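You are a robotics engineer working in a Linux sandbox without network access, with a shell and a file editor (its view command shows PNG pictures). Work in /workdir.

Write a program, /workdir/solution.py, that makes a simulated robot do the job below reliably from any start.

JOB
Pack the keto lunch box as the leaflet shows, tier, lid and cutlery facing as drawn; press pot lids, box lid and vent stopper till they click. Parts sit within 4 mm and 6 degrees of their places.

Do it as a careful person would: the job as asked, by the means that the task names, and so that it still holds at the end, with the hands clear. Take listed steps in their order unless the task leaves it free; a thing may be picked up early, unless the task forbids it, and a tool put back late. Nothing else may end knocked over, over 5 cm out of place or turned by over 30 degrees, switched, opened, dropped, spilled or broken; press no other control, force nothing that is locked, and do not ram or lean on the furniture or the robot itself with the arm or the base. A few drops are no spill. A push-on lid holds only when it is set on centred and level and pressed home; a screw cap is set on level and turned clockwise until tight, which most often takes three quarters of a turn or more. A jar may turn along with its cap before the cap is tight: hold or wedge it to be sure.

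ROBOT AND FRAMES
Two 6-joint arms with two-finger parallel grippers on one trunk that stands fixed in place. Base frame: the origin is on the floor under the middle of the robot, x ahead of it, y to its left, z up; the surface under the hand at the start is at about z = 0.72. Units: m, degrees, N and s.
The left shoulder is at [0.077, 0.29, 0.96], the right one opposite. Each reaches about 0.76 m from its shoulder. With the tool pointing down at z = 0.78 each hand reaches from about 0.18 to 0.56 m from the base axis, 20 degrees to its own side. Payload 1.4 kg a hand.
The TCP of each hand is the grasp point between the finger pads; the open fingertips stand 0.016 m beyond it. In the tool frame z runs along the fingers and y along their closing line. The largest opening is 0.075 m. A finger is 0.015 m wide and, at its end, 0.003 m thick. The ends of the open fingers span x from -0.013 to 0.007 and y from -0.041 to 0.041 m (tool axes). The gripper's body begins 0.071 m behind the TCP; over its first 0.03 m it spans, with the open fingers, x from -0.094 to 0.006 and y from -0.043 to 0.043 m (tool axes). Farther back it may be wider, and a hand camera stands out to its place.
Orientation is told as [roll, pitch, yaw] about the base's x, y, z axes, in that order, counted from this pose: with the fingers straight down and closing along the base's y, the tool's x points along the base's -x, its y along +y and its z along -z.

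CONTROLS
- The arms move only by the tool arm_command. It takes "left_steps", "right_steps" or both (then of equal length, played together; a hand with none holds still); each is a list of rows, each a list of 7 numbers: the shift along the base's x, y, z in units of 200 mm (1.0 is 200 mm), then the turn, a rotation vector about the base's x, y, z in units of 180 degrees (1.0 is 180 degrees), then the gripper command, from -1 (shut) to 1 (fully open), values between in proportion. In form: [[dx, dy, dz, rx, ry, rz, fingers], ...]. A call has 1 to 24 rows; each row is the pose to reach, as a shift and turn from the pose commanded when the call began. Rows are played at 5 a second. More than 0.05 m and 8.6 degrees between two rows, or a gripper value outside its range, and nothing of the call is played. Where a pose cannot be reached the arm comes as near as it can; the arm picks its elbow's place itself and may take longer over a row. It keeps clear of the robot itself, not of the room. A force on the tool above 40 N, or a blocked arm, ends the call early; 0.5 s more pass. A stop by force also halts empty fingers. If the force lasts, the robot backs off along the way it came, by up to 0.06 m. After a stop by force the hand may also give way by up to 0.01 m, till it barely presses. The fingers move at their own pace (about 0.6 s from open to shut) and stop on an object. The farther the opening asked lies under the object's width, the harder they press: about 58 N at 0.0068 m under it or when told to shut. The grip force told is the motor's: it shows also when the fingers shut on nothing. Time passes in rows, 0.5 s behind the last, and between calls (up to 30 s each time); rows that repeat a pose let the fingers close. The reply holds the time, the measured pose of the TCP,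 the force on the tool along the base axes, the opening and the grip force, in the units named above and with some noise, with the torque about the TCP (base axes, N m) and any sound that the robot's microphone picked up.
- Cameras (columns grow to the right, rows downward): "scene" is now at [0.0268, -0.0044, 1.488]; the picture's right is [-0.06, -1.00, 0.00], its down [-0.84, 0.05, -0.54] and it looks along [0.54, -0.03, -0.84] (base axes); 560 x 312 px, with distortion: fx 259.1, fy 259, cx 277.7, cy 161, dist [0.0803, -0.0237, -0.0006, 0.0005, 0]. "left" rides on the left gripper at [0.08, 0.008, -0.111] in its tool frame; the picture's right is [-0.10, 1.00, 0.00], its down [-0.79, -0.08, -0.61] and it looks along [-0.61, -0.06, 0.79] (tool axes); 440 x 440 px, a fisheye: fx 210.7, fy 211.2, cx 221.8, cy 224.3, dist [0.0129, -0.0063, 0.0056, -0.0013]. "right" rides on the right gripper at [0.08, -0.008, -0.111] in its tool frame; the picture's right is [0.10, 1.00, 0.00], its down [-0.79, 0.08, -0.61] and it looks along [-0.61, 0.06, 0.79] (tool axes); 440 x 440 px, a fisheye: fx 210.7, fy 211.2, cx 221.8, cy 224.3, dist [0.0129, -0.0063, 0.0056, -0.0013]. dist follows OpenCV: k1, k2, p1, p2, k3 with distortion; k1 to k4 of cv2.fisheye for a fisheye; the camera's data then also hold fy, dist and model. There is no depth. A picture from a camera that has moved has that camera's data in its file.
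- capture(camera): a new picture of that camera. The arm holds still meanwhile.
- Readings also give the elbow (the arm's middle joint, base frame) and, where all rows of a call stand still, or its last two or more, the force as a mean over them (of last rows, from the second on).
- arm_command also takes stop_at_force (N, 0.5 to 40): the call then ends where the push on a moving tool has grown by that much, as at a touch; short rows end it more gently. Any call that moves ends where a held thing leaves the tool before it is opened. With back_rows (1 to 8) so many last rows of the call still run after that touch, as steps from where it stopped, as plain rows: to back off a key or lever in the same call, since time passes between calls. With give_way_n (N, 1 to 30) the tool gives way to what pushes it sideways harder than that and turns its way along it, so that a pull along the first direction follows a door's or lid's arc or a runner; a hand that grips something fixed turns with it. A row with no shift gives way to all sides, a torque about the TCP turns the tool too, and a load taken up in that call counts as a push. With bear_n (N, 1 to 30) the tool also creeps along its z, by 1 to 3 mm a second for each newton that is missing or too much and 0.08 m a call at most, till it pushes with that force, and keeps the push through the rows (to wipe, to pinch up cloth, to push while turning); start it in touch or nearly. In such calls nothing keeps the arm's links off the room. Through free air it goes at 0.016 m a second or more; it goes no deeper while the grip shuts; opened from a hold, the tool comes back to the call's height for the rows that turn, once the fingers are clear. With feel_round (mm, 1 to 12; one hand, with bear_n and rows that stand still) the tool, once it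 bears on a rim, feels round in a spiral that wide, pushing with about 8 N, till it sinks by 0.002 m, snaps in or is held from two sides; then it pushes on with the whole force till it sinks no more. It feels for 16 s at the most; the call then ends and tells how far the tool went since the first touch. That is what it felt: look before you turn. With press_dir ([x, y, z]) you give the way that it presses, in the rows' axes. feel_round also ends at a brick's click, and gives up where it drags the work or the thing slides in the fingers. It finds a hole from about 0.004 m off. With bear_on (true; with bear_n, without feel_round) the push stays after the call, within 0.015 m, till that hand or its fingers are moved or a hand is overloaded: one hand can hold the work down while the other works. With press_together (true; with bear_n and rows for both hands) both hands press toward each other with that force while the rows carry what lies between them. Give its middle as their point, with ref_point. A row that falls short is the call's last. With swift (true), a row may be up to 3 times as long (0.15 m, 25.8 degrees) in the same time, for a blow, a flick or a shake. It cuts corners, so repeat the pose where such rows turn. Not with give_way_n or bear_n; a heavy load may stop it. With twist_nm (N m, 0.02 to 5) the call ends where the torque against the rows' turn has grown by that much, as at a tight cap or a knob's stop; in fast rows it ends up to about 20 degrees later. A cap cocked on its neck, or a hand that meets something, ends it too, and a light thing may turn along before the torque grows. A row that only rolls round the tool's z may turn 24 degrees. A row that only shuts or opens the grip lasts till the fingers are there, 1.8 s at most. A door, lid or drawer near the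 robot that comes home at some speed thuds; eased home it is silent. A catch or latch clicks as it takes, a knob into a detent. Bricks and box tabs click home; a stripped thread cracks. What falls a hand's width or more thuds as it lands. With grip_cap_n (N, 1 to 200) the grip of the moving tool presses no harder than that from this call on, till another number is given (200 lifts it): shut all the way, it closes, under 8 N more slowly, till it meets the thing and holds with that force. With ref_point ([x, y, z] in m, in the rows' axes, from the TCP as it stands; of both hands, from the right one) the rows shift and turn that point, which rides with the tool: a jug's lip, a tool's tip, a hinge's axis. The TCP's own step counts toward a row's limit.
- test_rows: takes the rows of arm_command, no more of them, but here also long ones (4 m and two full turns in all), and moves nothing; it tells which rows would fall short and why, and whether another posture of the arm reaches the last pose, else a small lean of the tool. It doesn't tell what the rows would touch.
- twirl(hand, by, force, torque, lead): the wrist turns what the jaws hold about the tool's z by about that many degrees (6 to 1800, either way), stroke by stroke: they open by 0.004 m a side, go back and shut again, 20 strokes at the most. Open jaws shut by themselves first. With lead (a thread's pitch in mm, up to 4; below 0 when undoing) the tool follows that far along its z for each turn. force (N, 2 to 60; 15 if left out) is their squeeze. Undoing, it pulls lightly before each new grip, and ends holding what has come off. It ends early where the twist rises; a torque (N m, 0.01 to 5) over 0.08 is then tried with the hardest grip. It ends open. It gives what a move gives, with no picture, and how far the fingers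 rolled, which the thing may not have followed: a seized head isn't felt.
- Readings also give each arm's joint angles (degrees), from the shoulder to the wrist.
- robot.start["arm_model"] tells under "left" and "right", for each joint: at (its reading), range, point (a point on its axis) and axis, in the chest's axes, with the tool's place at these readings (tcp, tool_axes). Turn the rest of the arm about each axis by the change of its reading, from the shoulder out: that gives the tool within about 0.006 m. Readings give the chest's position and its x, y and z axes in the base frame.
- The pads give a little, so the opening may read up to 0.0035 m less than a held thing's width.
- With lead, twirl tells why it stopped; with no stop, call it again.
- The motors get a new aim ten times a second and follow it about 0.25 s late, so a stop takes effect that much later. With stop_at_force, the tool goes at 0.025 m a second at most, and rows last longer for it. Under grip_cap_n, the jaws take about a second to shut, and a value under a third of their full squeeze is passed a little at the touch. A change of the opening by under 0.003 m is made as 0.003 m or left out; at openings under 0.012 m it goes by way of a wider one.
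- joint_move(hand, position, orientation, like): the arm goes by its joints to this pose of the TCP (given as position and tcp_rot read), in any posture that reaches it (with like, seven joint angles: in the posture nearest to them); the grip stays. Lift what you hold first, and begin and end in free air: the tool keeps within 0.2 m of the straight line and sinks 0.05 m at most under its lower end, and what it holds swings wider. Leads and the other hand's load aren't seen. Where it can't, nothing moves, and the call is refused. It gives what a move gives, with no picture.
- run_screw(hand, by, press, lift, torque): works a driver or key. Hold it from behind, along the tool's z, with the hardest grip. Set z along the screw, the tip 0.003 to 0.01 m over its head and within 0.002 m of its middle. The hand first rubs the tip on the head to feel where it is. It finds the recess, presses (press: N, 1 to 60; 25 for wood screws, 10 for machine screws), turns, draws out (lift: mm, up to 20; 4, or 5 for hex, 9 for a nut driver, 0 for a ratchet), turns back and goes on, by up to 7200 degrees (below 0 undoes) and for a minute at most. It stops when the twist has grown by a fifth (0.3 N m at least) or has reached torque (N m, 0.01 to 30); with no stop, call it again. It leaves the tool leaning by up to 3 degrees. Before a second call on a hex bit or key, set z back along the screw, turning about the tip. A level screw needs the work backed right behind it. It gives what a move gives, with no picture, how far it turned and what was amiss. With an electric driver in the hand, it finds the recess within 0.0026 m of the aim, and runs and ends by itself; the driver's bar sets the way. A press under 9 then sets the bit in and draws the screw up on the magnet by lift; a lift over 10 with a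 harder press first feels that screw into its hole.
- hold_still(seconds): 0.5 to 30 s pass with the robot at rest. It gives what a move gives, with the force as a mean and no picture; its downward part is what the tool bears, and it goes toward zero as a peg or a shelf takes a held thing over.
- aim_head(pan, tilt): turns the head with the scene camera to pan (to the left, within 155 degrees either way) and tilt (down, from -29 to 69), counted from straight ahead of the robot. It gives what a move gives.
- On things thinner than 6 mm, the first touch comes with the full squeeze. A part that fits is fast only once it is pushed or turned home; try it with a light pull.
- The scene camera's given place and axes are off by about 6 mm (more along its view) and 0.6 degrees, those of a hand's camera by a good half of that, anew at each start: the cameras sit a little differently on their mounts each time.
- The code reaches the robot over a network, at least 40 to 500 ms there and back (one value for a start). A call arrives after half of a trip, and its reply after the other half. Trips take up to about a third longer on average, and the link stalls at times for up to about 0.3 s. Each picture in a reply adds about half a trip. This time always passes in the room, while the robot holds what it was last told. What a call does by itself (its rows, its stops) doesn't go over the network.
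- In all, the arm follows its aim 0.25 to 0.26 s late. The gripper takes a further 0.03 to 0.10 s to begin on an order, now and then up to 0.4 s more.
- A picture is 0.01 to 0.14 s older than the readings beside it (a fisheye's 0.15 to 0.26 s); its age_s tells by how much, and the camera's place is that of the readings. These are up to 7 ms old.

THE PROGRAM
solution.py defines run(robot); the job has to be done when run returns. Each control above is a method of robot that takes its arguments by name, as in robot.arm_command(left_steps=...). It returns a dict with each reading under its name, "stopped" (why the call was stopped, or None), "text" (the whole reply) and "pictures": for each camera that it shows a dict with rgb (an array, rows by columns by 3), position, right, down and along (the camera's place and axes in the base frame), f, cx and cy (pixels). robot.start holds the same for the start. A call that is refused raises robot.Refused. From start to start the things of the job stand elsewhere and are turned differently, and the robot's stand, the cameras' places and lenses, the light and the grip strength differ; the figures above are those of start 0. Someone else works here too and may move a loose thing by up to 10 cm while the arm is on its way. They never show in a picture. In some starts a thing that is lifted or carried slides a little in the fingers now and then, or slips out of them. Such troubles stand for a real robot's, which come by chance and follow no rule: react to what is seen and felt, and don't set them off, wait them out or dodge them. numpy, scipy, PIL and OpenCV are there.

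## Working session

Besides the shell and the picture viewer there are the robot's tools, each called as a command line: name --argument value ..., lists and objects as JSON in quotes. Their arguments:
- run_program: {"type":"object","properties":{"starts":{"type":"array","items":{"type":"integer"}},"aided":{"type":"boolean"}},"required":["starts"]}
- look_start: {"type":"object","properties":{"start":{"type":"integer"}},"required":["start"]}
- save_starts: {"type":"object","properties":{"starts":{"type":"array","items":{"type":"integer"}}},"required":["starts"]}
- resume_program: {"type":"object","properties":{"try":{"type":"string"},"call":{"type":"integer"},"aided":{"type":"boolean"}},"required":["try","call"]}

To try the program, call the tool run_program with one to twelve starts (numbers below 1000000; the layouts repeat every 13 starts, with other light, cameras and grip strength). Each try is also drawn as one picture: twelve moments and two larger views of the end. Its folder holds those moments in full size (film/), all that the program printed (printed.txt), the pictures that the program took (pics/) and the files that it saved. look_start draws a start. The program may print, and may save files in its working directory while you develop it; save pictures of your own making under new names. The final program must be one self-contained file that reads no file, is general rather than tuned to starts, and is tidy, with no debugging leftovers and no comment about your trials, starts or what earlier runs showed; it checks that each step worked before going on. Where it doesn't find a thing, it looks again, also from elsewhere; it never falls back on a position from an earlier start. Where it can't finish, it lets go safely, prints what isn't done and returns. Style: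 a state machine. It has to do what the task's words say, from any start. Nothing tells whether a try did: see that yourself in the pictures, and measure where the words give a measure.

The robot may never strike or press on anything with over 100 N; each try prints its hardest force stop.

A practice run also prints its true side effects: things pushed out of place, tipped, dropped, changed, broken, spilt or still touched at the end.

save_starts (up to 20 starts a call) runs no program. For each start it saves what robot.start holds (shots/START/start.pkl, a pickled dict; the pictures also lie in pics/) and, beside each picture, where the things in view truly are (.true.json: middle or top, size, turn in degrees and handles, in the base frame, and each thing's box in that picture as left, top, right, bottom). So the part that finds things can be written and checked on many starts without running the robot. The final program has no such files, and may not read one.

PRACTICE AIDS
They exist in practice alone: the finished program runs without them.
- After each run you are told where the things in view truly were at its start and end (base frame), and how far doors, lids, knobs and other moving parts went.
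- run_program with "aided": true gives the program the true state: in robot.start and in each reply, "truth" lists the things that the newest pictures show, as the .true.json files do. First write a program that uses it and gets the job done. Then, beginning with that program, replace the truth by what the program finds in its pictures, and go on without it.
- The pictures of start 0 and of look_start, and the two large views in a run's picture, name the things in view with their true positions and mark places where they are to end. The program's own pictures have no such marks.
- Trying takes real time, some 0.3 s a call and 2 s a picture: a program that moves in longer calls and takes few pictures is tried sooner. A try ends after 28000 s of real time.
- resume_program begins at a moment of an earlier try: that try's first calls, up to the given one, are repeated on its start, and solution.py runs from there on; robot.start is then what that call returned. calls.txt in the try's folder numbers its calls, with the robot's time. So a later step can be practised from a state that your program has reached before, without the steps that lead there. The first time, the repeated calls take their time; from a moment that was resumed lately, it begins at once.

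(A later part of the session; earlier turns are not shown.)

```bash
cd /workdir && cat src/60_arm.py src/65_steps.py
```

```text
# ---------------------------------------------------------------- arms

def hand_points(width, spare=0.0):
    """Points on the fingers, as they open from a width by so much more, and on the gripper's body and camera."""
    fingers = []
    for z in np.arange(16, -71, -3.0):
        thick = np.interp(-z, [-16, 13, 50], [2.5, 7, 22.5]) + spare / MM / 2
        far = np.interp(-z, [-16, -10, 28, 44, 55], [-6, -11, -49, -70, -95])
        fingers += [(x, side * (width / MM / 2 + y), z) for x in np.linspace(far, 7, 6) for side in (-1, 1)
                    for y in (0, thick)]
    body = [(x, y, z) for x in range(-94, 7, 10) for y in range(-50, 51, 10) for z in (-71, -100)]
    body += [(x, y, z) for x in (58, 80, 102) for y in (-28, -14, 0, 14, 28) for z in (-92, -115, -140)]
    return np.array(fingers) * MM, np.array(body) * MM


class Stopped(Exception):
    """A move ended early."""


class Arm(Frame):
    """An arm whose pose is the true one of its tool: the readings, corrected by what the pictures have shown."""
    STAND, OFFSET, LASH, SAG, WOBBLE = (slice(6 * i, 6 * i + 6) for i in range(5))
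    WOBBLES = np.array([0.12, 0.06, 0.06, 0.08, 0.1, 0.1]) * DEG
    BIAS = spread(15, 25, 8, 4)
    FRICTION = np.array([0.9, 1.3, -1.25, 1.25, 1.15, 1.0]) * DEG
    STIFFNESS = np.array([77, 77, 77, 10, 10, 10])

    def __init__(self, belief, robot, side):
        sigmas = np.r_[spread(8, 6, 0.8, 0.1), np.array([0.7, 1, 1, 1.2, 1.8, 1.5]) * DEG,
                       np.array([0.15, 0.04, 0.04, 0.04, 0.1, 0.05]) * DEG,
                       np.array([0, 0.1, 0.1, 0.3, 0.3, 0.1]) * DEG, self.WOBBLES]
        super().__init__(belief, None, np.eye(4), sigmas)
        self.robot, self.side, self.errors = robot, side, np.zeros(30)
        start, model = robot.start, robot.start["arm_model"][side]
        chest = pose(start["chest position"], np.transpose(start["chest axes"]))
        self.real = norm(np.array(model["axis"])) > 0.5
        self.axes = unit(np.array(model["axis"])[self.real]) @ chest[:3, :3].T
        self.sense = np.sign(self.axes[0, 2])  # which way the first and the last joint count
        self.pivots = apply(chest, model["point"])[self.real]
        self.rest = np.radians(model["at"])[self.real]
        self.limits = np.radians(model["range"])[self.real] + np.array([7, -7]) * DEG
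        self.limits[2, 0] = 42 * DEG  # a straighter elbow makes friction read as a great force
        self.rest_pose = chest @ pose(model["tcp"], Rotation.from_matrix(np.transpose(model["tool_axes"])).as_matrix())
        self.joints = self.wanted = self.ordered = self.rest
        self.bias = np.zeros(6)  # how far a command has to lie from where the tool is to come to rest
        self.opening, self.clicks = 0.075, 0
        self.mount = inv(self.read_pose(start)) @ Picture(start["pictures"][side]).camera
        self.camera = Frame(belief, self, self.mount, spread(3.5, 3.5, 0.3, 0.3))
        self.fingers = [Thing(belief, "finger", finger_shape(sign)) for sign in (-1, 1)]
        self.note(start)
        self.stay()

    def forward(self, joints):
        """The tool's pose at these joint angles, and the joints' twists."""
        T, twists = np.eye(4), np.zeros((6, 6))
        for j, (axis, pivot) in enumerate(zip(self.axes, self.pivots)):
            twists[:3, j], twists[3:, j] = apply(T, pivot), T[:3, :3] @ axis
            R = rot(axis * (joints[j] - self.rest[j]))
            T = T @ pose(pivot - R @ pivot, R)
        twists[:3] = np.cross(twists[:3].T, twists[3:].T).T
        return T @ self.rest_pose, twists

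    def inverse(self, goal, joints, excess=3 * DEG):
        """The joint angles near the given ones that come nearest to a pose, and how far they fall short."""
        scale, limits = np.array([1, 1, 1, 0.4, 0.4, 0.4]), self.limits + [-excess, excess]
        for _ in range(25):
            T, twists = self.forward(joints)
            miss = scale * np.r_[goal[:3, 3] - T[:3, 3], rotvec(goal @ inv(T))]
            J = scale[:, None] * (adjoint(pose(-T[:3, 3])) @ twists)
            step = J.T @ np.linalg.solve(J @ J.T + (1e-6 + 0.02 * norm(miss)) * np.eye(6), miss)
            before, joints = joints, np.clip(joints + step / max(1, abs(step).max() / 0.5), *limits.T)
            if abs(joints - before).max() < 1e-4:
                break
        return joints, norm(miss)

    def posture(self, goal):
        """Joint angles for a true pose of the tool, or None where it is out of reach."""
        way = goal[:3, 3] - 0.19 * goal[:3, 2] - self.pivots[0]
        heading = np.arctan2(way[1], way[0])
        roll = wrap(heading / DEG - np.arctan2(-goal[0, 1], goal[1, 1]) / DEG) * DEG
        guess = self.sense * heading, 0.5, 1.4, 1.0, 1.57, self.sense * roll
        joints, miss = self.solve(goal, np.clip(guess, *self.limits.T), 0)
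        return joints if miss < 0.3 * MM else None

    def solve(self, goal, joints, excess=3 * DEG):
        offset = self.errors[self.OFFSET] + self.errors[self.WOBBLE]
        joints, miss = self.inverse(inv(self.stand()) @ goal, joints + offset, excess)
        return joints - offset - self.errors[self.SAG] * self.torques(joints), miss

    def torques(self, joints):
        T, twists = self.forward(joints)
        return twists.T @ np.r_[-12 * Z, np.cross(apply(T, [-0.03, 0, -0.13]), -12 * Z)]

    def stand(self):
        return pose(self.pivots[0]) @ twist(self.errors[self.STAND]) @ pose(-self.pivots[0])

    def correct(self, step):
        self.errors = self.errors + step
        self.factors = np.array([np.ones(6), np.tanh((self.ordered - self.joints) / 0.003),
                                 self.torques(self.joints), np.ones(6)])
        T, self.twists = self.forward(self.joints + (self.errors[6:].reshape(4, 6) * self.factors).sum(0))
        self.local = self.stand() @ T

    def jacobian(self):
        J = np.zeros((6, len(self.belief.cov)))
        J[:, self.index] = np.hstack([adjoint(pose(self.pivots[0]))] + [self.twists * f for f in self.factors])
        return J

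    def read_pose(self, reply):
        turn = Rotation.from_euler("xyz", reply[self.side + "_tcp_rot"], degrees=True).as_matrix()
        return pose(reply[self.side + "_position"], turn @ tool(0))

    def note(self, reply):
        """Takes in the readings of a reply."""
        self.reply = reply
        self.width, self.squeeze = reply[self.side + "_gripper_width"], reply[self.side + "_finger_force"]
        for finger, sign in zip(self.fingers, (-1, 1)):
            finger.put(self, pose(sign * self.width / 2 * Y), np.zeros(6))
        self.arrive(self.read_pose(reply), np.radians(reply[self.side + "_joint angles"])[self.real])

    def arrive(self, read, near):
        before, (self.joints, _) = self.joints, self.inverse(read, near, 1)
        keep = np.exp(-np.sqrt(abs(self.joints - before).max() / (15 * DEG)))
        wobble = np.arange(self.index.start, self.index.stop)[self.WOBBLE]
        self.belief.cov[wobble] *= keep
        self.belief.cov[:, wobble] *= keep
        self.belief.cov[wobble, wobble] += (1 - keep**2) * self.WOBBLES**2
        self.errors[self.WOBBLE] *= keep
        self.correct(0)

    def play(self, path, **options):
        """Commands the joint angles of a path, one row each."""
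        for first in range(0, len(path), 24):
            aims = [self.forward(joints)[0] for joints in path[first:first + 24]]
            aims = [pose(T[:3, 3] + self.bias[:3], rot(self.bias[3:]) @ T[:3, :3]) for T in aims]
            rows = [[*(T[:3, 3] - self.aim[:3, 3]) / 0.2, *rotvec(T @ inv(self.aim)) / np.pi,
                     np.clip(self.opening / 0.0375 - 1, -1, 1)] for T in aims]
            reply = self.robot.arm_command(**{self.side + "_steps": np.array(rows).tolist()}, **options)
            short = re.search(r"out of reach.*?row (\d+)", reply["text"])
            last = min(int(short[1]), len(aims)) - 1 if short else len(aims) - 1
            self.aim, self.wanted = aims[last], path[first + last]
            self.ordered = self.inverse(self.aim, self.wanted, 1)[0]
            self.note(reply)
            self.clicks += "click" in reply["text"] or "snap" in reply["text"]
            if reply["stopped"] and not short:
                self.stay()
            if reply["stopped"] or short:
                raise Stopped

    def stay(self):
        """Takes the pose that the tool has got to for the commanded one."""
        self.aim, self.wanted, self.bias = self.read_pose(self.reply), self.joints, np.zeros(6)

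    def route(self, start, end, pace=0.035):
        """Joint angles that lead the tool from one posture to another, round the shoulder and without tipping it."""
        A, B = self.forward(start)[0], self.forward(end)[0]
        a, b = A[:3, 3] - self.pivots[0], B[:3, 3] - self.pivots[0]
        swing = wrap(np.arctan2(b[1], b[0]) - np.arctan2(a[1], a[0]), 2 * np.pi)
        turn, rough = B[:3, :3] @ A[:3, :3].T, self.sense * (end - start) @ [1, 0, 0, 0, 0, -1]
        yaw = rough + wrap(np.arctan2(turn[1, 0] - turn[0, 1], turn[0, 0] + turn[1, 1]) - rough, 2 * np.pi)
        tip = rotvec(rot(-yaw * Z) @ turn)
        length = max(norm(b - a) / pace, (abs(yaw) + norm(tip)) / (3.2 * pace))
        count, path = int(1.25 * length) + 1, [start]
        for t in np.arange(1, count) / count:
            t -= np.sin(2 * np.pi * t) / 30
            position = self.pivots[0] + rot(t * swing * Z) @ (a + t * (rot(-swing * Z) @ b - a))
            path.append(self.inverse(pose(position, rot(t * yaw * Z) @ rot(t * tip) @ A[:3, :3]), path[-1])[0])
        return self.bridged(path + [end])

    def bridged(self, path):
        """The path behind its first posture, with rows put in where a step is too long for one."""
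        rows = []
        for start, end in zip(path, path[1:]):
            step = untwist(inv(self.forward(start)[0]) @ self.forward(end)[0])
            count = int(max(norm(step[:3]) / 0.04, norm(step[3:]) / 0.125, norm(end - start) / 0.17)) + 1
            rows += [start + (end - start) * (i + 1) / count for i in range(count)]
        return rows

    def move(self, *goals, pace=0.035, **options):
        """Goes through true poses of the tool, each drawn toward the shoulder where it lies out of reach."""
        path = [self.wanted]
        for goal in goals:
            inward = unit((self.pivots[0] - goal[:3, 3]) * [1, 1, 0])
            postures = (self.posture(shifted(goal, far * inward)) for far in np.arange(0, 0.08, 0.008))
            end = next((joints for joints in postures if joints is not None), None)
            path += self.route(path[-1], self.solve(goal, path[-1])[0] if end is None else end, pace)
        self.play(path[1:] + path[-1:], **options)

    def glide(self, goal, rows=3, shake=1.0):
        """Goes a short way under a tremor."""
        start, end = self.wanted, self.solve(goal, self.wanted)[0]
        A, B = self.forward(start)[0], self.forward(end)[0]
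        way = untwist(inv(A) @ B)
        rows = max(rows, int(norm(way[:3]) / 0.008), int(norm(way[3:]) / 0.03))
        if rows > 16:
            self.play(self.route(start, self.inverse(A @ twist(way * (1 - 8 / rows)), start)[0], 0.02))
            return self.glide(goal, 8, shake)
        self.shiver([self.inverse(A @ twist(way * (i + 1) / rows), start)[0] for i in range(rows - 1)] + [end], shake)

    def shiver(self, path, shake):
        """Plays a path under a tremor, which frees the joints from their friction and then dies away."""
        tremor = shake * self.FRICTION
        tremor[1] *= np.interp(norm(self.position[:2] - self.pivots[0, :2]), [0.25, 0.6], [1, 1.45])
        amounts = np.r_[np.interp(np.arange(23), [max(0, len(path) - 8), 22], [1, 0.25]), 0]
        path = list(path) + [path[-1]] * (24 - len(path))
        self.play([joints + (-1) ** i * amounts[i] * tremor for i, joints in enumerate(path)])

    def strain(self, joints, force, point):
        """By how much the soft joints give when the tool pushes with that force at that point."""
        return self.forward(joints)[1].T @ np.r_[force, np.cross(point, force)] / self.STIFFNESS

    def press(self, goal, force, point):
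        """Pushes straight down at a point, with the tool held up in that pose by what it touches."""
        joints = self.solve(goal, self.joints)[0]
        end = joints + self.strain(joints, -force * Z, point)
        self.shiver(np.linspace(self.wanted, end, 9)[1:], 0.5)

    def rub(self, goal, force, point, radius):
        """Bears lightly on a point and circles round a pose, so that what the tool holds slips into its seat."""
        joints = self.solve(goal, self.joints)[0]
        strain, path = self.strain(joints, -force * Z, point), []
        for i, size in enumerate(np.interp(np.arange(22), [0, 10, 17, 21], [0.3, 1, 1, 0])):
            aside = radius * size * rot(i * 0.75 * Z)[:, 0]
            path.append(self.solve(shifted(goal, aside), joints)[0] + strain)
        self.shiver(path, 0.8)

    def ease(self, goal, within, tries=3):
        """Glides to a pose in free air until the tool rests that near it."""
        for _ in range(tries):
            self.glide(goal)
            miss = self.miss(goal)
            off = norm(miss * [1, 1, 0.4, 0.08, 0.08, 0.08])
            self.bias = np.clip(self.bias + miss * (0.85 if off > 5 * MM else 0.5), -self.BIAS, self.BIAS)
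            if off < within:
                return

    def miss(self, goal):
        return np.r_[goal[:3, 3] - self.position, rotvec(goal @ inv(self.pose))]

    def relax(self):
        """Takes the push off whatever the tool touches."""
        self.bias = np.zeros(6)
        self.play(self.bridged([self.wanted, self.joints]))

    def open(self, opening):
        self.opening = min(opening, 0.075)
        self.play([self.wanted] * 3)

    def shut(self, force):
        """Shuts the fingers till they hold with that force."""
        self.opening = 0
        for _ in range(5):
            before = self.width
            self.play([self.wanted] * 6, grip_cap_n=force)
            if self.squeeze > 0.7 * min(force, 50) and (force > 20 or abs(self.width - before) < 0.5 * MM):
                return

    def leeway(self, joints):
        """How far the hand's camera stays off the robot's body at these joint angles."""
        x, y, z = apply(self.forward(joints)[0], self.mount[:3, 3])
        return max(x - 0.19, z - 0.867, abs(y) - 0.45)
# ---------------------------------------------------------------- the leaflet

def grip(height, width, force=200, spots=((0, 0, 0),)):
    """Where the fingertips take a part: their height over its foot, and spots as (x, y, heading of the tool)."""
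    return SimpleNamespace(height=height * MM, width=width * MM, release=max(width + 6, 15) * MM, force=force,
                           spots=spots)


def step(name, base, at, entry, click=False, tip=0):
    """A part's place on its base. It is aligned `entry` above it, and set down tipped by `tip` where the hand
    needs the room."""
    return SimpleNamespace(name=name, base=base, place=pose(np.array(at) * MM), entry=entry * MM, click=click, tip=tip,
                           thing=None, done=False, tries=0, placings=0)


def error(step):
    """How far a step's part is off its place, as a share of the 4 mm and 6 degrees allowed."""
    shape, off = step.thing.shape, inv(step.place) @ step.thing.local
    turn = wrap(yaw_of(off), shape.period) if shape.period else 0
    return max(norm(apply(off, shape.middle) - shape.middle) / (4 * MM), np.hypot(tilt_of(off), turn) / 6)


LONG_WALLS = [(0, y, heading) for y in (-76.5, 76.5) for heading in (0, 180)]
SHORT_WALLS = [(x, 0, heading) for x in (-121.3, 121.3) for heading in (90, 270)]
HANDLE = [(-12, 0, 0), (-12, 0, 180)]
SOFT = 5  # the grip on food, in newtons
PUSHES = 10, 18, 25, 32
GRIPS = {
    "box": grip(34, 3, spots=LONG_WALLS + SHORT_WALLS), "tier": grip(22, 3, spots=LONG_WALLS),
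    "lid": grip(17, 12, spots=[(0, 0, 0), (0, 0, 180)]), "cradle": grip(30, 5),
    "ice pack": grip(13, 50, spots=[(0, 0, 90), (0, -14, 90)]), "pot": grip(28, 44, 12), "egg": grip(25, 43, SOFT),
    "cheese": grip(12, 44, SOFT), "pot lid": grip(8, 49, 32), "divider": grip(42, 3, spots=[(0, 0, 0), (25, 0, 0)]),
    "almond cup": grip(20, 51, SOFT), "olive cup": grip(20, 51, SOFT), "blueberry cup": grip(20, 51, SOFT),
    "stopper": grip(14, 21), "spoon": grip(3.5, 10, 20, HANDLE), "fork": grip(3.5, 10, 20, HANDLE)}
UNSTEADY = "egg", "divider"  # these stand only in a holder
SLIDING = "cradle", "ice pack", "cheese"  # nothing holds these in their places
LYING = {"box": 0, "egg": 10, "spoon": 15, "fork": 15}  # millimetres over the table where not on the bare tray


def leaflet():
    """The steps in their order. A base is given by the number of its step; x runs to the right, y to the back."""
    steps = [step("box", None, (0, 0, 0), 15),
             step("cradle", 0, (0, 0, 4), 8), step("ice pack", 0, (80, 0, 4), 9, tip=11),
             step("pot", 0, (-80.1, 35.8, 4), 10), step("pot", 0, (-80.1, -35.8, 4), 10),
             step("egg", 1, (0, 36, 1.5), 10), step("egg", 1, (0, -36, 1.5), 10),
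             step("cheese", 0, (80, 35.5, 22), 7), step("cheese", 0, (80, -35.5, 22), 7),
             step("pot lid", 3, (0, 0, 33), 11, True), step("pot lid", 4, (0, 0, 33), 11, True),
             step("divider", 0, (-39.7, 0, 4), 74), step("divider", 0, (39.7, 0, 4), 74),
             step("tier", 0, (0, 0, 66), 11),
             step("almond cup", 13, (-78, 0, 8.7), 10), step("olive cup", 13, (0, 0, 8.7), 10),
             step("blueberry cup", 13, (78, 0, 8.7), 10),
             step("lid", 13, (0, 0, 42), 12, True),
             step("stopper", 17, (96, 0, 8.3), 12, True),
             step("spoon", 17, (0, 46, 15.6), 13), step("fork", 17, (0, -46, 15.6), 13)]
    for one in steps:
        if one.name == "divider":
            one.place = one.place @ pose(yaw=90)
    return steps
```

```bash
cd /workdir && cat src/70_eyes.py
```

```text
# ---------------------------------------------------------------- seeing

class Bench:
    """The table as the robot knows it: its arms, its cameras and the things of the job."""
    AREA = 0.22, 0.74, -0.66, 0.62

    def __init__(self, robot, names):
        self.robot, self.belief = robot, Belief()
        self.arms = {side: Arm(self.belief, robot, side) for side in ("left", "right")}
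        self.things = [Thing(self.belief, name, SHAPES[name])
                       for name in sorted(names, key=lambda name: -SHAPES[name].reach)]
        self.light = {name: Picture(data).table_light() for name, data in robot.start["pictures"].items()}
        self.head = Frame(self.belief, None, Picture(robot.start["pictures"]["scene"]).camera, spread(6, 9, 0.6, 0.6))
        self.picture = self.camera = None
        self.fingers = []

    @property
    def known(self):
        return [thing for thing in self.things if thing.known]

    def capture(self, arm=None):
        """Takes a picture with an arm's camera, once the arm is at rest, or with the head's."""
        name = arm.side if arm else "scene"
        for _ in range(3):
            self.picture = Picture(self.robot.capture(camera=name)["pictures"][name], self.light[name])
            if not arm:
                break
            before = arm.position
            arm.arrive(self.picture.camera @ inv(arm.mount), arm.joints)
            if norm(arm.position - before) < 1.5 * MM:
                break
        self.camera, self.fingers = (arm.camera, arm.fingers) if arm else (self.head, [])

    def others(self, *things):
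        return [thing for thing in self.known + self.fingers if thing not in things]

    def look(self, arm, *suspects):
        """Takes a picture and corrects the belief by it. The suspects may have moved since they were last seen,
        with whatever rides on them."""
        self.capture(arm)
        steady = [thing for thing in self.known if not any(map(thing.rides, suspects))]
        if arm and arm.opening > 0.07:
            steady += self.fingers
        self.belief.observe(self.picture, self.camera, steady, self.others(*steady))
        for thing in steady:
            self.review(thing)
        for i, thing in enumerate(suspects):
            self.follow(thing, [other for other in self.known
                                if other.rides(thing) and not any(map(other.rides, suspects[i + 1:]))])

    def review(self, thing):
        """Forgets a loose thing that twice hasn't been where it should."""
        if thing.seen:
            thing.strikes = 0
        elif thing.shown > 25 and thing.match < 0.15 and norm(thing.position - self.camera.position) < 0.4:
            thing.strikes += 1
            thing.known &= thing.strikes < 2 or thing.parent is not None or thing.name == "box"

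    def follow(self, thing, group):
        """Takes a thing to have moved only where that makes its group fit the picture clearly better."""
        best, slack, count = -np.inf, 0, 0
        for times in (0, 0.4, 1, 3):
            thing.loosen(times**2 * thing.freedom)
            fit = self.belief.fit(self.picture, self.camera, group, self.others(*group))
            sunk = fit and self.belief.gain(fit.slopes, fit.weight)[thing.index][2] @ fit.pull < -2 * MM
            thing.loosen(-times**2 * thing.freedom)
            if fit and any(other.seen for other in group) and (thing.held or not (times and sunk)):
                count = count or fit.count
                evidence = 0.6 * count * fit.likeness - fit.surprise - 2.5 * np.sqrt(times) - 1.5 * (times > 0)
                if evidence > best:
                    best, slack = evidence, times**2
        thing.loosen(slack * thing.freedom)
        fit = self.belief.fit(self.picture, self.camera, group, self.others(*group))
        if fit and (slack or thing.shape.period or not thing.held):
            self.belief.update(fit.slopes, fit.weight, fit.pull)

    def explained(self, thing, T):
        """Whether a known thing stands in that place, or one of like colour covers it in the picture."""
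        middle, eye = apply(T, thing.shape.middle)[None], self.camera.position
        for other in self.known:
            back = inv(other.pose)
            if other.shape.gap(apply(back, middle)) < 8 * MM:
                return True
            alike = other.shape.colour[:2] @ thing.shape.colour[:2] > 0.9 or other.name == "tier"
            if alike and other.shape.hides(apply(back, eye), apply(back, 2 * middle - eye))[0]:
                return True
        return False

    def candidates(self, thing, area, height):
        """Qualities and poses at which an unknown thing fits the last picture, standing as on its tray to within
        `height` millimetres."""
        doubt = spread(3 + 40 * thing.shape.reach, height, 0.2, 4 * (thing.shape.period > 0))
        if thing.name == "divider":
            doubt[3] = 3 * DEG
        floor, last, found = TABLE + LYING.get(thing.name, 8) * MM, thing.pose, []
        for score, T in self.picture.search(self.camera.pose, thing.shape, floor, area):
            if score > 0.35 and not self.explained(thing, T):
                thing.put(None, T, doubt)
                self.belief.fit(self.picture, self.camera, [thing], self.others(thing))
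                if thing.seen and thing.match > 0.45:
                    found.append((score + thing.match + 4 * thing.shape.reach, thing.name, T, doubt))
        thing.put(None, last, doubt)
        return found

    def find(self, area=AREA, height=0.3):
        """Seeks the unknown things in the last picture: the large ones first, lest a bit of one pass for a small one,
        and the small ones, which look alike, from near by and in rivalry."""
        missing = {thing.name: thing for thing in self.things if not thing.known}
        groups = [[thing] for thing in missing.values() if not thing.shape.small]
        groups.append([thing for thing in missing.values() if thing.shape.small])
        for group in groups:
            options = [option for thing in group for option in self.candidates(thing, area, height)]
            for _, name, T, doubt in sorted(options, key=lambda option: -option[0]):
                thing = next((thing for thing in self.things if thing.name == name and not thing.known), None)
                if thing and not self.explained(thing, T):
                    thing.put(None, T, doubt)
                    self.adopt(thing)
                    thing.known, thing.strikes, thing.freedom = True, 1, thing.loose()
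                    self.face(thing)

    def adopt(self, thing):
        """Takes a thing's place from the last picture alone."""
        fit = self.belief.fit(self.picture, self.camera, [thing], self.others(thing))
        if thing.seen:
            thing.loosen(thing.variance(50, 0, 0, 30))
            self.belief.update(fit.slopes, fit.weight, fit.pull)

    def face(self, thing):
        """Tells the two ends of a thing apart by what fits the last picture better."""
        if thing.shape.period < 360:
            return
        local, supports = thing.local, []
        for turn in (0, 180):
            thing.local = local @ pose(yaw=turn)
            self.belief.fit(self.picture, self.camera, [thing], self.others(thing))
            supports.append(thing.support)
        thing.local = local
        if supports[1] > supports[0] + 4:
            thing.hang(thing.parent, pose(yaw=180))
            thing.loosen(thing.variance(3, 0, 0, 1))
        self.belief.observe(self.picture, self.camera, [thing], self.others(thing))

    def room(self, points, but=()):
        """How far the points stay off the known things."""
        gaps = [0.05]
        for thing in self.known:
            local = apply(inv(thing.pose), points)
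            near = norm(local - thing.shape.middle) < thing.shape.reach + 0.03
            if near.any() and thing not in but:
                gaps.append(thing.shape.gap(local[near]))
        return min(gaps)

    def top(self):
        """The height of the tallest thing that stands on the table."""
        return max([TABLE + 0.07] + [apply(thing.pose, thing.shape.corners)[:, 2].max()
                                     for thing in self.known if not any(map(thing.rides, self.arms.values()))])

    def free_spot(self, thing, wish):
        """The pose nearest to a wished place at which a thing, facing the robot, keeps off the others' trays."""
        spots = sorted(np.mgrid[-0.08:0.001:0.004, -0.06:0.061:0.02].reshape(2, -1).T, key=lambda s: norm(s * [1, 0.5]))
        spots = [pose([*(wish + shift), TABLE], yaw=-90) for shift in spots]
        feet = [apply(other.pose, other.shape.edges[:, :3]) for other in self.known if other is not thing]
        feet = np.vstack(feet + [Z])
        reach = (thing.shape.high - thing.shape.low)[:2] / 2 + 0.022
        return next((T for T in spots if (abs(apply(inv(T), feet)[:, :2]) > reach).any(1).all()), spots[-1])
```

```bash
cd /workdir && cat src/80_job.py
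```

```text
# ---------------------------------------------------------------- the job

class Job:
    """The state machine. Each state is a method that returns the next state."""
    STATION = np.array([0.335, -0.38])  # where the right arm packs the box with ease
    RELAY = np.array([0.31, 0.04])  # where both arms reach
    PARKS = dict(left=pose([0.25, 0.47, 0.98], tool(0)), right=pose([0.25, -0.5, 0.98], tool(0)))
    VIEWS = [("left", pose([0.5, 0.38, 0.93], tool(10, 12))), ("left", pose([0.48, 0.15, 0.92], tool(-35, 12))),
             ("right", pose([0.51, -0.47, 0.92], tool(-20, 15))), ("right", pose([0.5, -0.28, 0.9], tool(25, 12))),
             ("right", pose([0.47, -0.08, 0.92], tool(20, 15)))]

    def __init__(self, robot):
        self.steps = leaflet()
        self.bench = Bench(robot, [step.name for step in self.steps])
        self.arm = self.bench.arms["right"]
        self.attempts = self.stops = 0
        self.step = self.thing = self.base = self.place = self.grasp = self.spare = self.origin = None
        self.relaying = False

    # ---- poses

    @property
    def goal(self):
        return self.base.pose @ self.place if self.base else self.place

    @property
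    def root(self):
        """The box, on which the base rides."""
        return self.steps[0].thing

    @property
    def entry(self):
        return 0.015 if self.relaying else self.step.entry

    @property
    def clicks(self):
        """Whether the thing is to be pressed home where it is going."""
        return self.step.click and not self.relaying

    @property
    def taking(self):
        """The tool's pose for the grasp."""
        return self.fetching(self.thing.levelled(apply(self.grasp, PINCH))) @ self.grasp

    @property
    def near(self):
        """Whether the thing is about in its place already."""
        step = self.step
        return step.base is not None and self.thing.parent is self.steps[step.base].thing and error(step) < 3

    @property
    def held(self):
        return self.thing is not None and self.thing.held

    @property
    def proud(self):
        """How high the thing stands above where it is to be set down."""
        return (self.thing.pose - self.setting(self.goal))[2, 3]

    @property
    def caught(self):
        """Whether the thing rests on the rim of its seat."""
        limit = (5.2 if self.step.click else 3) * MM
        return self.base is not None and self.thing.lift(self.setting(self.goal)) > limit

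    @property
    def gripping(self):
        """Whether the fingers rest on something as wide as the thing."""
        return self.arm.width > 1.2 * MM and abs(self.arm.width - GRIPS[self.thing.name].width) < 7 * MM

    @property
    def secure(self):
        """Whether the thing is in the hand and, unless it is only to be laid down, was seen there."""
        return self.gripping and (self.thing.seen or self.base is None)

    def setting(self, goal, height=0.0, aside=3 * MM):
        """The pose in which the thing is brought down on a goal, that high above it. A thing that is tipped comes
        down `aside` toward its high side."""
        if self.relaying or not self.step.tip:
            return shifted(goal, height * Z)
        outward = np.sign(dot(goal[:3, 0], self.base.pose[:3, 0]))
        edge = outward * self.thing.shape.low[0] * X
        tipped = pose(edge + outward * aside * X, rot(-outward * self.step.tip * DEG * Y)) @ pose(-edge)
        return shifted(goal @ tipped, height * Z)

    def fetching(self, T):
        """The pose for which the hand is set to take a thing that lies in this one."""
        return self.setting(T, 0, 0) if self.near else T

    def carrying(self, T):
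        """The tool's pose that brings the held thing to this pose."""
        return T @ inv(self.thing.local)

    def raised(self, T):
        """The pose straight above at which hand and load pass over everything."""
        points = np.vstack(hand_points(self.arm.opening))
        margin = 0.025
        if self.held:
            points = np.vstack([points, apply(self.thing.local, self.thing.shape.corners)])
            margin += 0.04 * (self.thing.name == "box")
        lowest = apply(T, points)[:, 2].min()
        return shifted(T, max(0, self.bench.top() + margin - lowest) * Z)

    def travel(self, T):
        self.arm.move(self.raised(self.arm.pose), self.raised(T), T)

    def use(self, side):
        if self.arm.side != side:
            self.travel(self.PARKS[self.arm.side])
            self.arm = self.bench.arms[side]

    def watch(self, *suspects):
        self.bench.look(self.arm, *([self.root] if self.base else []), *suspects, self.thing)

    def inspect(self, point, turn):
        """Brings the hand's camera steeply over a point, from a side that is turned so far off the arm's own."""
        way = point - self.arm.pivots[0]
        heading = np.arctan2(way[1], way[0]) / DEG + turn
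        lean = np.interp(norm(way[:2]), [0.35, 0.6], [0, 25])
        self.travel(self.raised(pose(point + rot(heading * DEG * Z) @ [0.015, 0, 0], tool(heading, lean))))

    # ---- choosing a grasp

    def merit(self, arm, T, hand, own, push):
        """How well the arm reaches a pose of the tool, and pushes there, with room round the hand; None where it
        doesn't."""
        fingers, body = hand
        points = apply(T, np.vstack(hand))
        room = min(self.bench.room(points, [self.thing]), apply(T, body)[:, 2].min() - TABLE - 0.012,
                   self.thing.shape.gap(apply(inv(own) @ T, body)))
        joints = arm.posture(T) if room > -0.5 * MM else None
        if joints is None or arm.posture(shifted(T, 0.06 * Z)) is None:
            return None
        leeway = min(arm.leeway(joints), arm.leeway(joints + arm.strain(joints, -push * Z, own[:3, 3])))
        if leeway < 0.012:
            return None
        spare = min(np.minimum(joints - arm.limits[:, 0], arm.limits[:, 1] - joints).min() / DEG, leeway / 0.002 - 2)
        return (6 * np.tanh(room / (1.5 * MM)) + 8 * np.tanh(room / (6 * MM)) + 4 * np.tanh(spare / 7)
                - abs(joints[5]) - 2 * abs(joints[4] - np.pi / 2))

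    def best_turn(self, arm, T, grasp, spare, setting, push=0):
        """The merit of the best among the turns that leave a thing at this pose looking the same, and that turn."""
        hand, options = hand_points(GRIPS[self.thing.name].width, spare), []
        for turn in range(0, 360, self.thing.shape.period or 10):
            own = setting(T @ pose(yaw=turn))
            merit = self.merit(arm, own @ grasp, hand, own, push)
            if merit is not None:
                options.append((merit, turn))
        return max(options, default=None)

    def choose_grasp(self, arm, spare):
        """Settles on the grasp that suits best both where the thing is, with the fingers open by that much to
        spare, and where it goes. What is to be pressed is held upright, as a leaning tool slides off."""
        hold, options = GRIPS[self.thing.name], []
        leans, liked, push = (range(-8, 9, 4), -4, PUSHES[-1]) if self.clicks else (range(-8, 49, 4), 4, 0)
        for x, y, heading in hold.spots:
            for lean in leans:
                pinch = np.array([x * MM, y * MM, hold.height])
                grasp = pose(pinch, tool(heading, lean)) @ pose(-PINCH)
                pick = self.best_turn(arm, self.thing.levelled(pinch), grasp, spare, self.fetching)
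                put = pick and self.best_turn(arm, self.goal, grasp, hold.release - hold.width, self.setting, push)
                if put:
                    cost = abs(lean - liked) / 6 + np.hypot(x, y) / 8
                    options.append((pick[0] + put[0] - cost, pose(yaw=pick[1]) @ grasp, put[1] - pick[1]))
        if options:
            _, self.grasp, turn = max(options, key=lambda option: option[0])
            self.place, self.spare = self.place @ pose(yaw=turn), spare
        return bool(options)

    # ---- states

    def survey(self):
        """Finds the things with the head's camera, and gauges both arms on them."""
        bench = self.bench
        for side, arm in bench.arms.items():
            arm.move(self.PARKS[side])
        bench.capture()
        bench.find()
        for side, view in self.VIEWS:
            self.use(side)
            self.travel(view)
            bench.look(self.arm)
            bench.find()
        return self.next_step

    def next_step(self):
        self.step = step = next((step for step in self.steps if not step.done), None)
        if step is None:
            return self.finish
        if step.thing is None:
            taken = [other.thing for other in self.steps]
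            free = [thing for thing in self.bench.things if thing.name == step.name and thing not in taken]
            step.thing = min(free, key=lambda thing: (not thing.known, norm(thing.position[:2] - self.STATION)))
        self.thing = step.thing
        step.tries += 1
        if step.tries > 9 or (step.placings >= 3 and self.near):
            return self.give_up
        return self.plan if self.thing.known else self.seek

    def seek(self):
        """Looks for the step's thing round the place where it last was, and then all over the table."""
        bench, last = self.bench, self.thing.position
        for turn in (0, -50, 50) if last.any() else ():
            self.use("left" if last[1] > 0.1 else "right")
            self.inspect(last, turn)
            bench.look(self.arm)
            bench.find(height=5)
            if self.thing.known:
                return self.next_step
        self.travel(self.PARKS[self.arm.side])
        bench.look(None)
        bench.find(height=5)
        for side, view in self.VIEWS[::-1]:
            if not self.thing.known:
                self.use(side)
                self.travel(view)
                bench.look(self.arm)
                bench.find(height=5)
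        self.step.tries += 2 * (not self.thing.known)
        return self.next_step

    def plan(self):
        """Picks the arm and the grasp. What can't be taken to its place in one grasp is first laid down near by."""
        step, bench = self.step, self.bench
        ways = [("right", False)]
        if step.name not in UNSTEADY and not self.near:
            ways += [("right", True), ("left", True)]
        for side, self.relaying in ways:
            for spare in (0.017, 0.007):
                if self.relaying or step.base is None:
                    self.base = None
                    self.place = bench.free_spot(self.thing, self.RELAY if self.relaying else self.STATION)
                else:
                    self.base, self.place = self.steps[step.base].thing, step.place
                if self.choose_grasp(bench.arms[side], spare):
                    self.use(side)
                    return self.approach
        if self.near:
            return self.give_up
        self.thing.known = False
        return self.next_step

    def approach(self):
        """Hovers over the thing and makes sure of its pose."""
        arm, thing, bench = self.arm, self.thing, self.bench
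        arm.opening = 0.075
        self.travel(self.raised(self.taking))
        before = thing.pose
        bench.look(arm, thing)
        if thing.seen:
            bench.face(thing)
        else:
            thing.known = False
            x, y = thing.position[:2]
            bench.find((x - 0.13, x + 0.13, y - 0.13, y + 0.13), 3)
        moved = untwist(inv(before) @ thing.pose)
        if not thing.known or norm(moved[:3]) > 0.012 or abs(moved[5]) > 10 * DEG:
            return self.next_step
        return self.pick

    def pick(self):
        arm, thing, bench, hold = self.arm, self.thing, self.bench, GRIPS[self.thing.name]
        arm.opening = min(0.075, hold.width + self.spare)
        arm.ease(shifted(self.taking, (thing.shape.high[2] - hold.height + 0.012) * Z), 3 * MM, 2)
        before = thing.position
        bench.look(arm, thing)
        if not thing.seen or norm(thing.position - before) > 8 * MM:
            return self.next_step
        arm.ease(self.taking, 1.7 * MM)
        self.origin, self.attempts, arm.clicks, near = thing.pose, 0, 0, self.near
        arm.shut(hold.force)
        if not self.gripping:
            return self.withdraw
        thing.clamp(arm, self.grasp)
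        bench.look(arm)
        arm.glide(shifted(arm.pose, 0.025 * Z), 10, 0.6)
        return self.retry if near else self.carry

    def carry(self):
        arm, thing, bench = self.arm, self.thing, self.bench
        arm.move(self.raised(arm.pose))
        bench.look(arm, thing)
        if not self.secure:
            return self.lost
        hover = self.raised(self.carrying(self.setting(self.goal)))
        if thing.shape.reach > 0.1 and self.base:
            hover = hover @ pose(np.copysign(0.06, thing.local[1, 3]) * Y)
        self.travel(hover)
        self.watch()
        if not self.secure:
            return self.lost
        arm.ease(self.raised(self.carrying(self.setting(self.goal, self.entry))), 3 * MM, 2)
        return self.align

    def align(self):
        """Brings the thing just above its place."""
        arm = self.arm
        within = 1.1 * MM if self.base else 5 * MM
        for _ in range(4):
            arm.ease(self.carrying(self.setting(self.goal, self.entry)), within)
            self.watch()
            if not self.secure:
                return self.lost
            if norm(arm.miss(self.carrying(self.setting(self.goal, self.entry)))[:2]) < 1.2 * within:
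                break
        return self.lower

    def lower(self):
        """Lets the thing down in stages, and starts anew where it catches on something."""
        arm, seat = self.arm, 0 if self.clicks else -1.2 * MM
        self.attempts += 1
        for height in [*np.arange(self.entry - 0.012, 0.035, -0.012), seat]:
            arm.glide(self.carrying(self.setting(self.goal, height)), 12, 0.8)
            if self.proud > max(height, 0) + 8 * MM:
                break
        if self.step.tip and not self.relaying:
            arm.glide(self.carrying(self.setting(self.goal, -2 * MM, -1.5 * MM)), 10, 0.8)
        self.watch()
        if self.caught:
            arm.rub(self.carrying(self.setting(self.goal, self.proud)), 2, self.thing.position, 5 * MM)
            arm.glide(self.carrying(self.setting(self.goal, seat)), 8, 0.8)
            self.watch()
        if self.caught and self.attempts < (2 if self.clicks else 4):
            return self.retry
        return self.press if self.clicks else self.release

    def retry(self):
        """Lifts the thing clear of its seat."""
        self.arm.glide(shifted(self.arm.pose, (self.entry - self.proud) * Z), 10, 0.6)
        return self.align

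    def press(self):
        """Presses the thing home, harder and harder till it clicks."""
        arm = self.arm
        for force in PUSHES:
            if not arm.clicks:
                arm.press(self.carrying(self.goal), force, self.goal[:3, 3])
                self.watch()
        if arm.clicks or self.attempts >= 4:
            return self.release
        arm.relax()
        return self.retry

    def release(self):
        self.arm.relax()
        self.thing.unclamp(self.base)
        if self.base:
            self.root.loosen(self.root.variance(0.5, 0, 0, 0.3))
        self.withdraw()
        return self.check

    def withdraw(self):
        arm = self.arm
        arm.open(max(arm.width + 0.005, GRIPS[self.thing.name].release))
        arm.glide(shifted(arm.pose, 0.03 * Z), 12, 0.6)
        arm.move(self.raised(arm.pose))
        return self.next_step

    def check(self):
        """Looks from several sides whether the thing sits in its place, and the loose parts still in theirs."""
        thing, step, clicked = self.thing, self.step, self.clicks and self.arm.clicks > 0
        if clicked:
            thing.put(self.base, self.place, spread(0.7, 0.7, 0.5, 0.5))
        else:
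            thing.settle(self.place[2, 3])
        loose = [other for other in self.steps if other.done and other.name in SLIDING and other.placings < 3]
        self.watch()
        seen = thing.seen
        for turn in (-50, 50) if self.base else ():
            self.inspect(thing.position, turn)
            self.watch(*[other.thing for other in loose])
            seen |= thing.seen
            if thing.seen and max(map(error, [step] + loose)) < 0.5:
                break
        thing.freedom = thing.loose()
        for other in loose:
            other.done = error(other) < 1
        if not self.relaying:
            step.placings += 1
            fits = step.base is None or error(step) < min(1, 0.65 + 0.15 * step.placings)
            step.done = clicked if step.click else seen and fits
        return self.next_step

    def lost(self):
        """Lays a thing back that has slid out of sight in the fingers, or gives up one that has left them."""
        if self.gripping:
            self.relaying, self.base, self.place = True, None, self.origin
            return self.carry
        self.thing.unclamp(None)
        self.thing.known = False
        return self.withdraw

    def recover(self):
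        """Gets clear after a move that was stopped, and takes the step up again."""
        arm = self.arm
        self.stops += 1
        if self.stops > 12:
            return self.finish
        if not self.held:
            arm.open(max(arm.opening, arm.width + 0.008))
        arm.move(shifted(arm.pose, 0.03 * Z), pace=0.015)
        arm.move(self.raised(arm.pose))
        arm.glide(arm.pose)
        arm.stay()
        if self.held:
            return self.carry if self.gripping else self.lost
        return self.next_step if self.step else self.survey

    def give_up(self):
        """Goes on if the thing is at least about in its place, and ends the job if it isn't."""
        if not (self.thing.known and self.near):
            return self.finish
        print("may not be home:", self.step.name)
        self.step.done, self.step.placings = True, 3
        return self.next_step

    def finish(self):
        left = [step.name for step in self.steps if not step.done]
        if left:
            print("not done:", ", ".join(left))
        return self.put_back if self.held else self.park

    def put_back(self):
        self.travel(self.carrying(shifted(self.origin, 0.015 * Z)))
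        self.arm.glide(self.carrying(self.origin))
        return self.let_go

    def let_go(self):
        self.thing.unclamp(None)
        self.withdraw()
        return self.park

    def park(self):
        self.travel(self.PARKS[self.arm.side])

    def advance(self, state):
        """Runs a state and gives the next one."""
        try:
            return state()
        except (Stopped, self.bench.robot.Refused):
            return {self.put_back: self.let_go, self.let_go: self.park, self.park: None}.get(state, self.recover)


def run(robot):
    job = Job(robot)
    state = job.survey
    while state:
        state = job.advance(state)
```

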